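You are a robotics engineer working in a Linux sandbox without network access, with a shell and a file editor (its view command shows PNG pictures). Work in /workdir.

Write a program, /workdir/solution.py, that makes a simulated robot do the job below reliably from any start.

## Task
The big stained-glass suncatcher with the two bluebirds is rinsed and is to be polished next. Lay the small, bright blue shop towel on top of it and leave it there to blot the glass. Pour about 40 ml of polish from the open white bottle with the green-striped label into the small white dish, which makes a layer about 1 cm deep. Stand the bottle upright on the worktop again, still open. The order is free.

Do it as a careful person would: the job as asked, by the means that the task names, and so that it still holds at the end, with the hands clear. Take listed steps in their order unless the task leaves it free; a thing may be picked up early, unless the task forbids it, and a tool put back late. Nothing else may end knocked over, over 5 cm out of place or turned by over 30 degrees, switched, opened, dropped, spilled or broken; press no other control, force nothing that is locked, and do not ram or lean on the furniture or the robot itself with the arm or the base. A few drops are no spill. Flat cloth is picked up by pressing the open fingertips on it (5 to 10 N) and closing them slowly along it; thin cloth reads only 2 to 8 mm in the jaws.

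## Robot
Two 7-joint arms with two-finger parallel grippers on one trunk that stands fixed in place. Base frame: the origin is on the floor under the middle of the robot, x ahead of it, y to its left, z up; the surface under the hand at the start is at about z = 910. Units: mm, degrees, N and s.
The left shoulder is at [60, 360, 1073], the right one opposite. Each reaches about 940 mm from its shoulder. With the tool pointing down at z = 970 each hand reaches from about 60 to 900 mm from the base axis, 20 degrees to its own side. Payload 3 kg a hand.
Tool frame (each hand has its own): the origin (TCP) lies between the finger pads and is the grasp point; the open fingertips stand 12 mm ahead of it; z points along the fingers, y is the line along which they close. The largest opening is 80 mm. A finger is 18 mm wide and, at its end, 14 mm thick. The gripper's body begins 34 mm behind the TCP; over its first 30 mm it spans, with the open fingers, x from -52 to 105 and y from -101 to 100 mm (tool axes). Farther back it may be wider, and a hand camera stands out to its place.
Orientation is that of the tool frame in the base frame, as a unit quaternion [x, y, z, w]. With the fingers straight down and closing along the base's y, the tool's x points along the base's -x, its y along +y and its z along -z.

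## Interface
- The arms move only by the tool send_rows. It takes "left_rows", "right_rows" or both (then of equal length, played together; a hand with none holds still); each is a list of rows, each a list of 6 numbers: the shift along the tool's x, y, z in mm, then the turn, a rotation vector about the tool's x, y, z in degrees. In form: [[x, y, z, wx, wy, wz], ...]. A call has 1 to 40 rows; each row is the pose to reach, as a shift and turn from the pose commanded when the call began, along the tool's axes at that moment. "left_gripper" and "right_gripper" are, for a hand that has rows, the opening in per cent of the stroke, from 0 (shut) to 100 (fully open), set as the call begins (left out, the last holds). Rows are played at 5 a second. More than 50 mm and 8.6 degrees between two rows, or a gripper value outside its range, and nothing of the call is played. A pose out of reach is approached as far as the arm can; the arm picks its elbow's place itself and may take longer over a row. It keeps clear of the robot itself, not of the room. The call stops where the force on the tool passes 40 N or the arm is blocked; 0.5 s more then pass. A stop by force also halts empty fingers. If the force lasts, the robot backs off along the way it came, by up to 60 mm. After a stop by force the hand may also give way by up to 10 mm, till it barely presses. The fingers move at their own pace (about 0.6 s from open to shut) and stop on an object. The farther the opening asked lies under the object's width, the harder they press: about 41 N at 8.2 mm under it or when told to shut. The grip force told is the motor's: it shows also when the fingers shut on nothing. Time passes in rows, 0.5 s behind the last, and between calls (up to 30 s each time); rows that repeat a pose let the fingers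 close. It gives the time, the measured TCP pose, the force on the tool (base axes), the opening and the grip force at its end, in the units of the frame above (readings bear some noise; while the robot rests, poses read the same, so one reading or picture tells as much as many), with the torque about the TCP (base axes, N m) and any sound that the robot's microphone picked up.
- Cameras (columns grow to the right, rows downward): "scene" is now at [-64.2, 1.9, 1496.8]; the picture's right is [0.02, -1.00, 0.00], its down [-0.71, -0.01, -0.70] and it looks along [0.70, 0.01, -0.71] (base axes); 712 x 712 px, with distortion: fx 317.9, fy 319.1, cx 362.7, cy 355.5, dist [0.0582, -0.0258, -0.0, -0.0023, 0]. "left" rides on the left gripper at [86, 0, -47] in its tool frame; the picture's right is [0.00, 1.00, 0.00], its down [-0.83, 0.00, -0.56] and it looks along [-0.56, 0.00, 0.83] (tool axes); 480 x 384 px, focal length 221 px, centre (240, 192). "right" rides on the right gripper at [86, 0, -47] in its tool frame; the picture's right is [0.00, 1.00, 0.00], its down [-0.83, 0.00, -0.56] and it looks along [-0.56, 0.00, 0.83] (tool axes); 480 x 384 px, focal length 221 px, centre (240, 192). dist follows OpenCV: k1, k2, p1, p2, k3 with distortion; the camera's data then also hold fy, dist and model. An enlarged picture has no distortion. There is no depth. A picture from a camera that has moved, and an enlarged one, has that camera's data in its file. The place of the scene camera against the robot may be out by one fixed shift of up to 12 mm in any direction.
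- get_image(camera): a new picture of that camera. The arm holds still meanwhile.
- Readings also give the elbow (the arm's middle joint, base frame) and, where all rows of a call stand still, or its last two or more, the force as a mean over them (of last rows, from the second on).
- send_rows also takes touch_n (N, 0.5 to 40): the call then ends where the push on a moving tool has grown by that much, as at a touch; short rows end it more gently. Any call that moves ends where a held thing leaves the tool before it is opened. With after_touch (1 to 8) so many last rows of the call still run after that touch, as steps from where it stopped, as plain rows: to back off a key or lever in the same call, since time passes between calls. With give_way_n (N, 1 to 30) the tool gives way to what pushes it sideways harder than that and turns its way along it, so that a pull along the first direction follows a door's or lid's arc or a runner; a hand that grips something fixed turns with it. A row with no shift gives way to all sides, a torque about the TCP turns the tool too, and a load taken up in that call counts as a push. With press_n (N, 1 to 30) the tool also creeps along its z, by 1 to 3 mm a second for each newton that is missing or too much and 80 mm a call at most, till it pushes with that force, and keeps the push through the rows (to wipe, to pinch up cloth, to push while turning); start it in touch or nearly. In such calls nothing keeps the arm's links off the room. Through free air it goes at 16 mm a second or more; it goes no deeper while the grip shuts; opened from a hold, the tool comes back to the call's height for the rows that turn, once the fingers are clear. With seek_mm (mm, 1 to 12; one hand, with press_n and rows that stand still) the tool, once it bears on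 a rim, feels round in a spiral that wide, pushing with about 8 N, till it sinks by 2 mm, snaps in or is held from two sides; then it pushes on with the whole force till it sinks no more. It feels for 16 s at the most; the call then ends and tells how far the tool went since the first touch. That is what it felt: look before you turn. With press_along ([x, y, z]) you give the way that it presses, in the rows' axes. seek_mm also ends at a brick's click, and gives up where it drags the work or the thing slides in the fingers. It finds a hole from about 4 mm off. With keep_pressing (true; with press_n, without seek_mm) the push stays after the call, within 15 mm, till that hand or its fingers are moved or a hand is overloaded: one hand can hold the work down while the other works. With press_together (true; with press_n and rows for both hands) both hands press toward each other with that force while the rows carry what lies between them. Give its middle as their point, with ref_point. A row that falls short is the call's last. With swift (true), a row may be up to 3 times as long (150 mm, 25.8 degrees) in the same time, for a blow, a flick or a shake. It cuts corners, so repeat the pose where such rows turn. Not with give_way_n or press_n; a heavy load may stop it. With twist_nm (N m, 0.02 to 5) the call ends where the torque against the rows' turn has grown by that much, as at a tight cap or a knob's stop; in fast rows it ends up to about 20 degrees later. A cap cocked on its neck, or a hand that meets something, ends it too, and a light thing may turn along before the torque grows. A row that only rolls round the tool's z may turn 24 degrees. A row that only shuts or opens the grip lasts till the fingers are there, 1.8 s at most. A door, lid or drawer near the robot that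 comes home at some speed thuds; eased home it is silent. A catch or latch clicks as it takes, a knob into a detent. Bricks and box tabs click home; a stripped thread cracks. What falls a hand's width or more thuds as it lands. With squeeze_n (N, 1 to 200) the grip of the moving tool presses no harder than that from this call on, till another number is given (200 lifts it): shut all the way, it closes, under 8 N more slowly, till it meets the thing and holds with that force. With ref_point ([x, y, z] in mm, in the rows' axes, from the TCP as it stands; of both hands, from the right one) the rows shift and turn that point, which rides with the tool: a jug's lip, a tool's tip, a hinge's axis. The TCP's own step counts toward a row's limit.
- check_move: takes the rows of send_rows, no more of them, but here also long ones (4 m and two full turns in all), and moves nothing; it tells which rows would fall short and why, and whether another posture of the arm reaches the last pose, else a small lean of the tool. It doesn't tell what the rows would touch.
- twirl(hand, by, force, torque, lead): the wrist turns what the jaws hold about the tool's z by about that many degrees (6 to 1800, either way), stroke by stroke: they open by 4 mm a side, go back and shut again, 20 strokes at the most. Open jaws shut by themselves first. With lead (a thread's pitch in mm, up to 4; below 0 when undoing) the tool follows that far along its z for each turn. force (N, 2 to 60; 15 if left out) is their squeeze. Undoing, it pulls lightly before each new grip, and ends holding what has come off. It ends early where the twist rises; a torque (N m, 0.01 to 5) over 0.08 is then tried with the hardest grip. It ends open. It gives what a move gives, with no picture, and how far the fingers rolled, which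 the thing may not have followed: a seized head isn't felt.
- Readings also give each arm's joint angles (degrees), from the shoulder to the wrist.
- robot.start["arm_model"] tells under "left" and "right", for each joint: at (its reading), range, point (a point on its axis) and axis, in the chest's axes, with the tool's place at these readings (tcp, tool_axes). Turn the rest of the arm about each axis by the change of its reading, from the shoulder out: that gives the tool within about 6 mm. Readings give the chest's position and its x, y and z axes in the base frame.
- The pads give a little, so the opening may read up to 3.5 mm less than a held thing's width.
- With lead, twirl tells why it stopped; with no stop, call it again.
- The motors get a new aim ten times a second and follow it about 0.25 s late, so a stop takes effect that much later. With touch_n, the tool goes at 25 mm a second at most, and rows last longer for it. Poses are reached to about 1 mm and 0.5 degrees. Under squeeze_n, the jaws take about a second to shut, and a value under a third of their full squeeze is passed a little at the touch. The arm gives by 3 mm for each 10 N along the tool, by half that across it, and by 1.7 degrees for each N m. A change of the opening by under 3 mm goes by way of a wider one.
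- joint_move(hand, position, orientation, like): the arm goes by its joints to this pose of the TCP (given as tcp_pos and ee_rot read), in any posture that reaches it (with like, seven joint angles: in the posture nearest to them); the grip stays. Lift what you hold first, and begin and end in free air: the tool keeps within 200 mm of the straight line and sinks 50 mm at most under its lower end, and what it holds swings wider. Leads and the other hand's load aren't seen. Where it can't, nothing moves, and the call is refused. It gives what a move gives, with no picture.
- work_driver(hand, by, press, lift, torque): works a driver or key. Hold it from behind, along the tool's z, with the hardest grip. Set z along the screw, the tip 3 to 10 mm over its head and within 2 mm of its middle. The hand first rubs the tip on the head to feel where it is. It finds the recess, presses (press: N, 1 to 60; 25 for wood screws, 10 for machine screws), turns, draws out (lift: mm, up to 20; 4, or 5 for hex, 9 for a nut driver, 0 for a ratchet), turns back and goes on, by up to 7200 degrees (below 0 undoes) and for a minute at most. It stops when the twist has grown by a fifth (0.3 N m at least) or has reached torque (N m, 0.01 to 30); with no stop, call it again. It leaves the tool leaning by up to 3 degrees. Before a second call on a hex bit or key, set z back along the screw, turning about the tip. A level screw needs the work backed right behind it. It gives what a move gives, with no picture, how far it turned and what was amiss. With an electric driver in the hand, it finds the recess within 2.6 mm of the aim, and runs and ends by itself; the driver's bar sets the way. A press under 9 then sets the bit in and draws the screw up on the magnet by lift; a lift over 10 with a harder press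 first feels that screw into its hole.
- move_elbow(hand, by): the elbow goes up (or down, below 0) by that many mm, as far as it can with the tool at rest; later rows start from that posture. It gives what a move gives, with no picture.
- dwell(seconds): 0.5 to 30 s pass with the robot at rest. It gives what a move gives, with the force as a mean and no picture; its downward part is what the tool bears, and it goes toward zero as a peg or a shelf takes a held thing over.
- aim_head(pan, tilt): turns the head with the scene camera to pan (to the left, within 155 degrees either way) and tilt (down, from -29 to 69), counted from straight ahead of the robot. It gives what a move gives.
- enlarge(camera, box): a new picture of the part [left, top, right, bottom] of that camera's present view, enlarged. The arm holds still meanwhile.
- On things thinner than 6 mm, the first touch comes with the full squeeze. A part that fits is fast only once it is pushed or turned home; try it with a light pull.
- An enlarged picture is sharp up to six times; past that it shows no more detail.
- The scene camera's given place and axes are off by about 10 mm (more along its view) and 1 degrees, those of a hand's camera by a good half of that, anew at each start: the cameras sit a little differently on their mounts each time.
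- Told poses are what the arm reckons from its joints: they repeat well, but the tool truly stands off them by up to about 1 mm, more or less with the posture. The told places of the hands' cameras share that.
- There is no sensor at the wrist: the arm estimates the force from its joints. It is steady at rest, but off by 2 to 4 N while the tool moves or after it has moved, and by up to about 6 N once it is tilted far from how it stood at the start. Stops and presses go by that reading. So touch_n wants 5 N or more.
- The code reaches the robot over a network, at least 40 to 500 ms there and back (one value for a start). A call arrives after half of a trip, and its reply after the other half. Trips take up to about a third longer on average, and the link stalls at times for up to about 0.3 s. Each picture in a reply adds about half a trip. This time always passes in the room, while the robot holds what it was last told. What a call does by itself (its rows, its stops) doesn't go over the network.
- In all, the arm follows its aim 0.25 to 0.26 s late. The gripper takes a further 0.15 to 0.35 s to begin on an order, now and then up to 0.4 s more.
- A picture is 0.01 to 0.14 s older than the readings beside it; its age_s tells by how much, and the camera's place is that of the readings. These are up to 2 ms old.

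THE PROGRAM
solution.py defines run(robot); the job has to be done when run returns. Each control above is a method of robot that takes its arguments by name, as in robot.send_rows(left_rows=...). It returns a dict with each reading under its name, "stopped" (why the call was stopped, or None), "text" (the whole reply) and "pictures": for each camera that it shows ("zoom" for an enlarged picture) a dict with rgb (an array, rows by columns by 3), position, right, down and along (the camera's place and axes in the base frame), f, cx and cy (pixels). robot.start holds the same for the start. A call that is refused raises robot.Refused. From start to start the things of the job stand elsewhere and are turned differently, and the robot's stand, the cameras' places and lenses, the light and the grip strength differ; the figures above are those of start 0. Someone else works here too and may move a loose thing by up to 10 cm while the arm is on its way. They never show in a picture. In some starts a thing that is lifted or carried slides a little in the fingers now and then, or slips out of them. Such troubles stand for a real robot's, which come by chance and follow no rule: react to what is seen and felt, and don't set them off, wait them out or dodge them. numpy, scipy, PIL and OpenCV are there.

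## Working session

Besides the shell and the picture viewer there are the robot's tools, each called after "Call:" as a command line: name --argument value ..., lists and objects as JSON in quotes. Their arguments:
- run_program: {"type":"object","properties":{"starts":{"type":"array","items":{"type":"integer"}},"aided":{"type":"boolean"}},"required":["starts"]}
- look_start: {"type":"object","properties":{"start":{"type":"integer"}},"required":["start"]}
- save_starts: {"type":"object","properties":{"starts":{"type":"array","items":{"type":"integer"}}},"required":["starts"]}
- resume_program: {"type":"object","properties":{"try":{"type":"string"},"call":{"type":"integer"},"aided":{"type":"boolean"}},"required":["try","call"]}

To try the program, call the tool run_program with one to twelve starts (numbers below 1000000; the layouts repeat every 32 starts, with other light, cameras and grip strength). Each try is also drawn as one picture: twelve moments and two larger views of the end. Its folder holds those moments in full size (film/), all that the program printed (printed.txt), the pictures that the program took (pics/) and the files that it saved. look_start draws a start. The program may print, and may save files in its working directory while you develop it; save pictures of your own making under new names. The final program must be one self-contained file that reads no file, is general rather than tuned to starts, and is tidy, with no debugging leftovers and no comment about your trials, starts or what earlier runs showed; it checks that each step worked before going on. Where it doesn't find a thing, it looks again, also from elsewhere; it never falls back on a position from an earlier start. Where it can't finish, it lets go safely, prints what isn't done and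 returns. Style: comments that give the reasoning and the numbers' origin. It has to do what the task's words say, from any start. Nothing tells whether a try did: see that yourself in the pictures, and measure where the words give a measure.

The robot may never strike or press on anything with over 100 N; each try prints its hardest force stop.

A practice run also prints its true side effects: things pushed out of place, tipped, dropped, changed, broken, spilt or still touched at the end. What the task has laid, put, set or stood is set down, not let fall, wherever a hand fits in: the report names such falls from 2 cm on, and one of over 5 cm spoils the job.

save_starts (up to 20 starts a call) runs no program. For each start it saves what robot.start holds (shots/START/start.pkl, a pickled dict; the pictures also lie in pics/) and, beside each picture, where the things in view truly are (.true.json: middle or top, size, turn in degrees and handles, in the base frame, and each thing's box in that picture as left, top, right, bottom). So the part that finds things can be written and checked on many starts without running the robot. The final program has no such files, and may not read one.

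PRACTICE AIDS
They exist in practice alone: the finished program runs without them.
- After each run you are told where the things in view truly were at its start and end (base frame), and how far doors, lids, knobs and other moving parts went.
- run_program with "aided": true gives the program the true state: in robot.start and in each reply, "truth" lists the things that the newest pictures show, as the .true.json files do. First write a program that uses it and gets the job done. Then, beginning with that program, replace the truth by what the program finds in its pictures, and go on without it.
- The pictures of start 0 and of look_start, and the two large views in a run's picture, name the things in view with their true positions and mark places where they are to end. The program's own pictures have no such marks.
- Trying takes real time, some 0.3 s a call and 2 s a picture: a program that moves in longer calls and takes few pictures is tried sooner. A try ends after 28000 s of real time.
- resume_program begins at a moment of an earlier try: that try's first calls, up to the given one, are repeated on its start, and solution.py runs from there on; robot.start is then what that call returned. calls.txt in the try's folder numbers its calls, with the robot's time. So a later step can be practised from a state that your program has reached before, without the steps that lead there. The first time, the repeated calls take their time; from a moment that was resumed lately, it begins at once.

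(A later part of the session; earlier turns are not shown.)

View /workdir/v/d039.png

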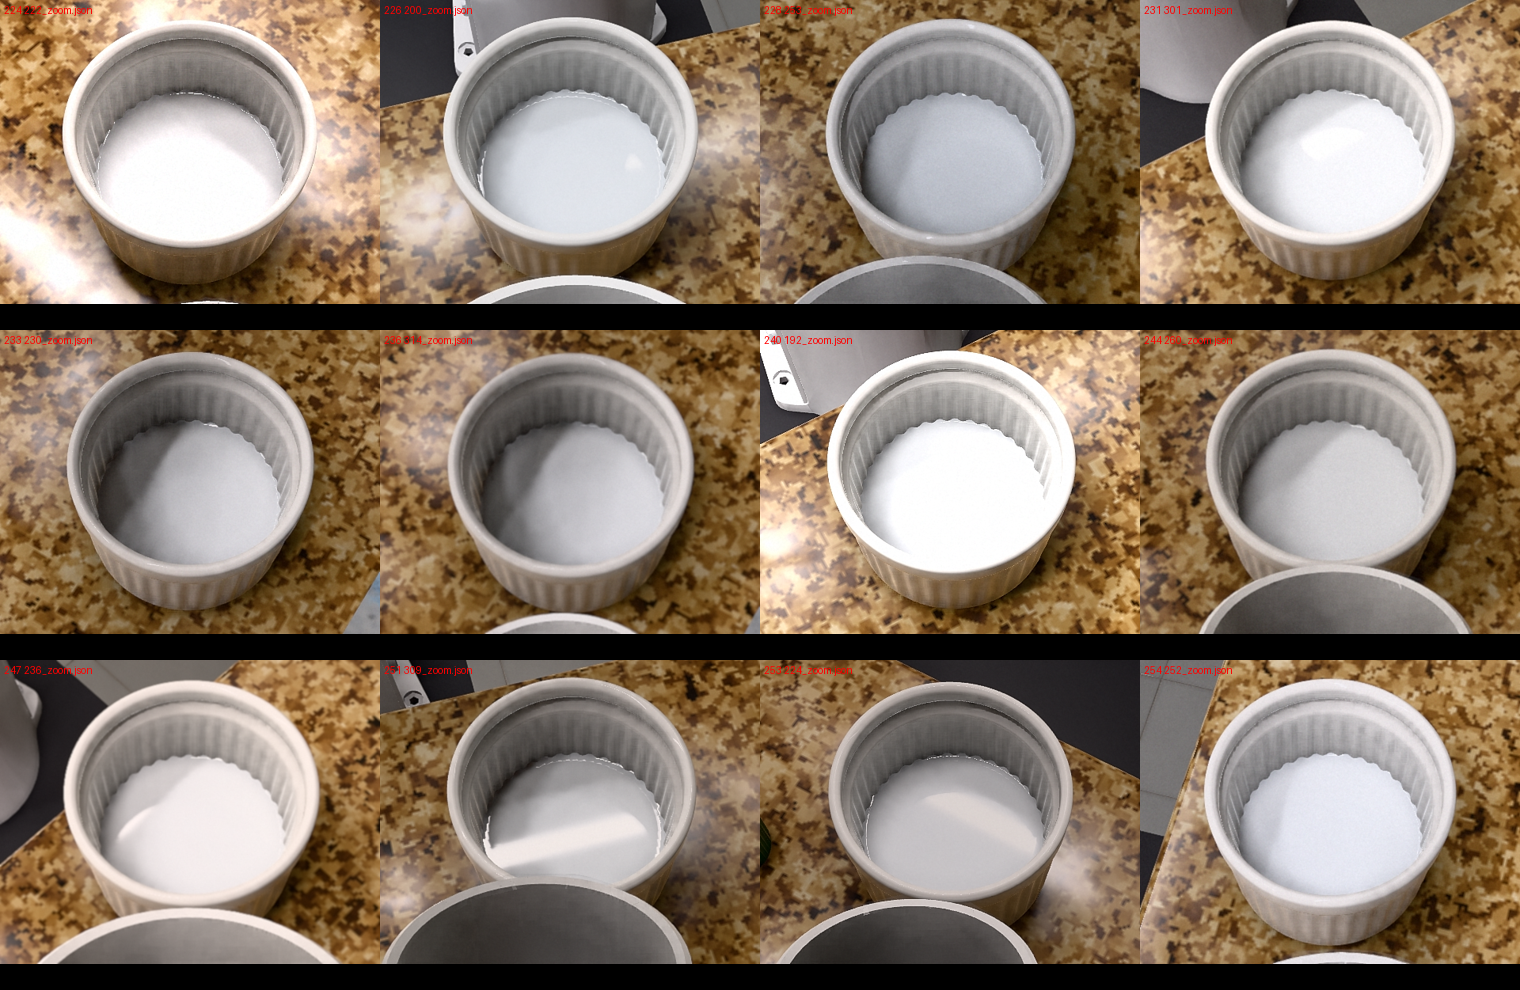

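View /workdir/v/s039.png

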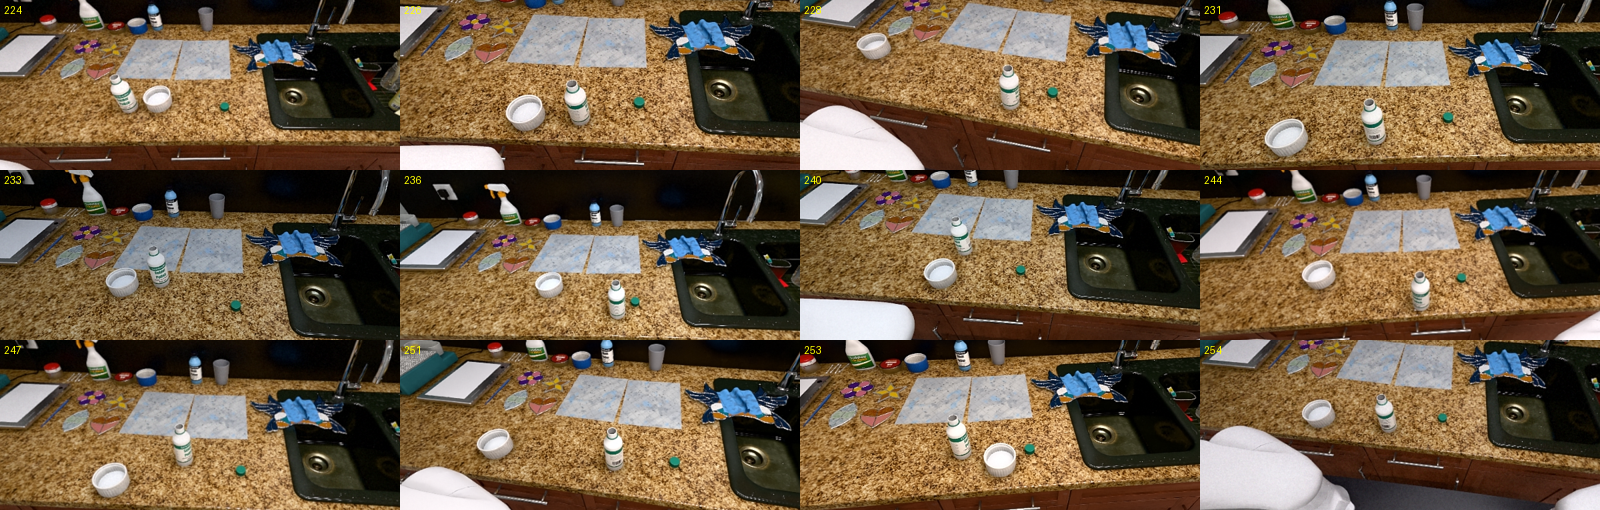

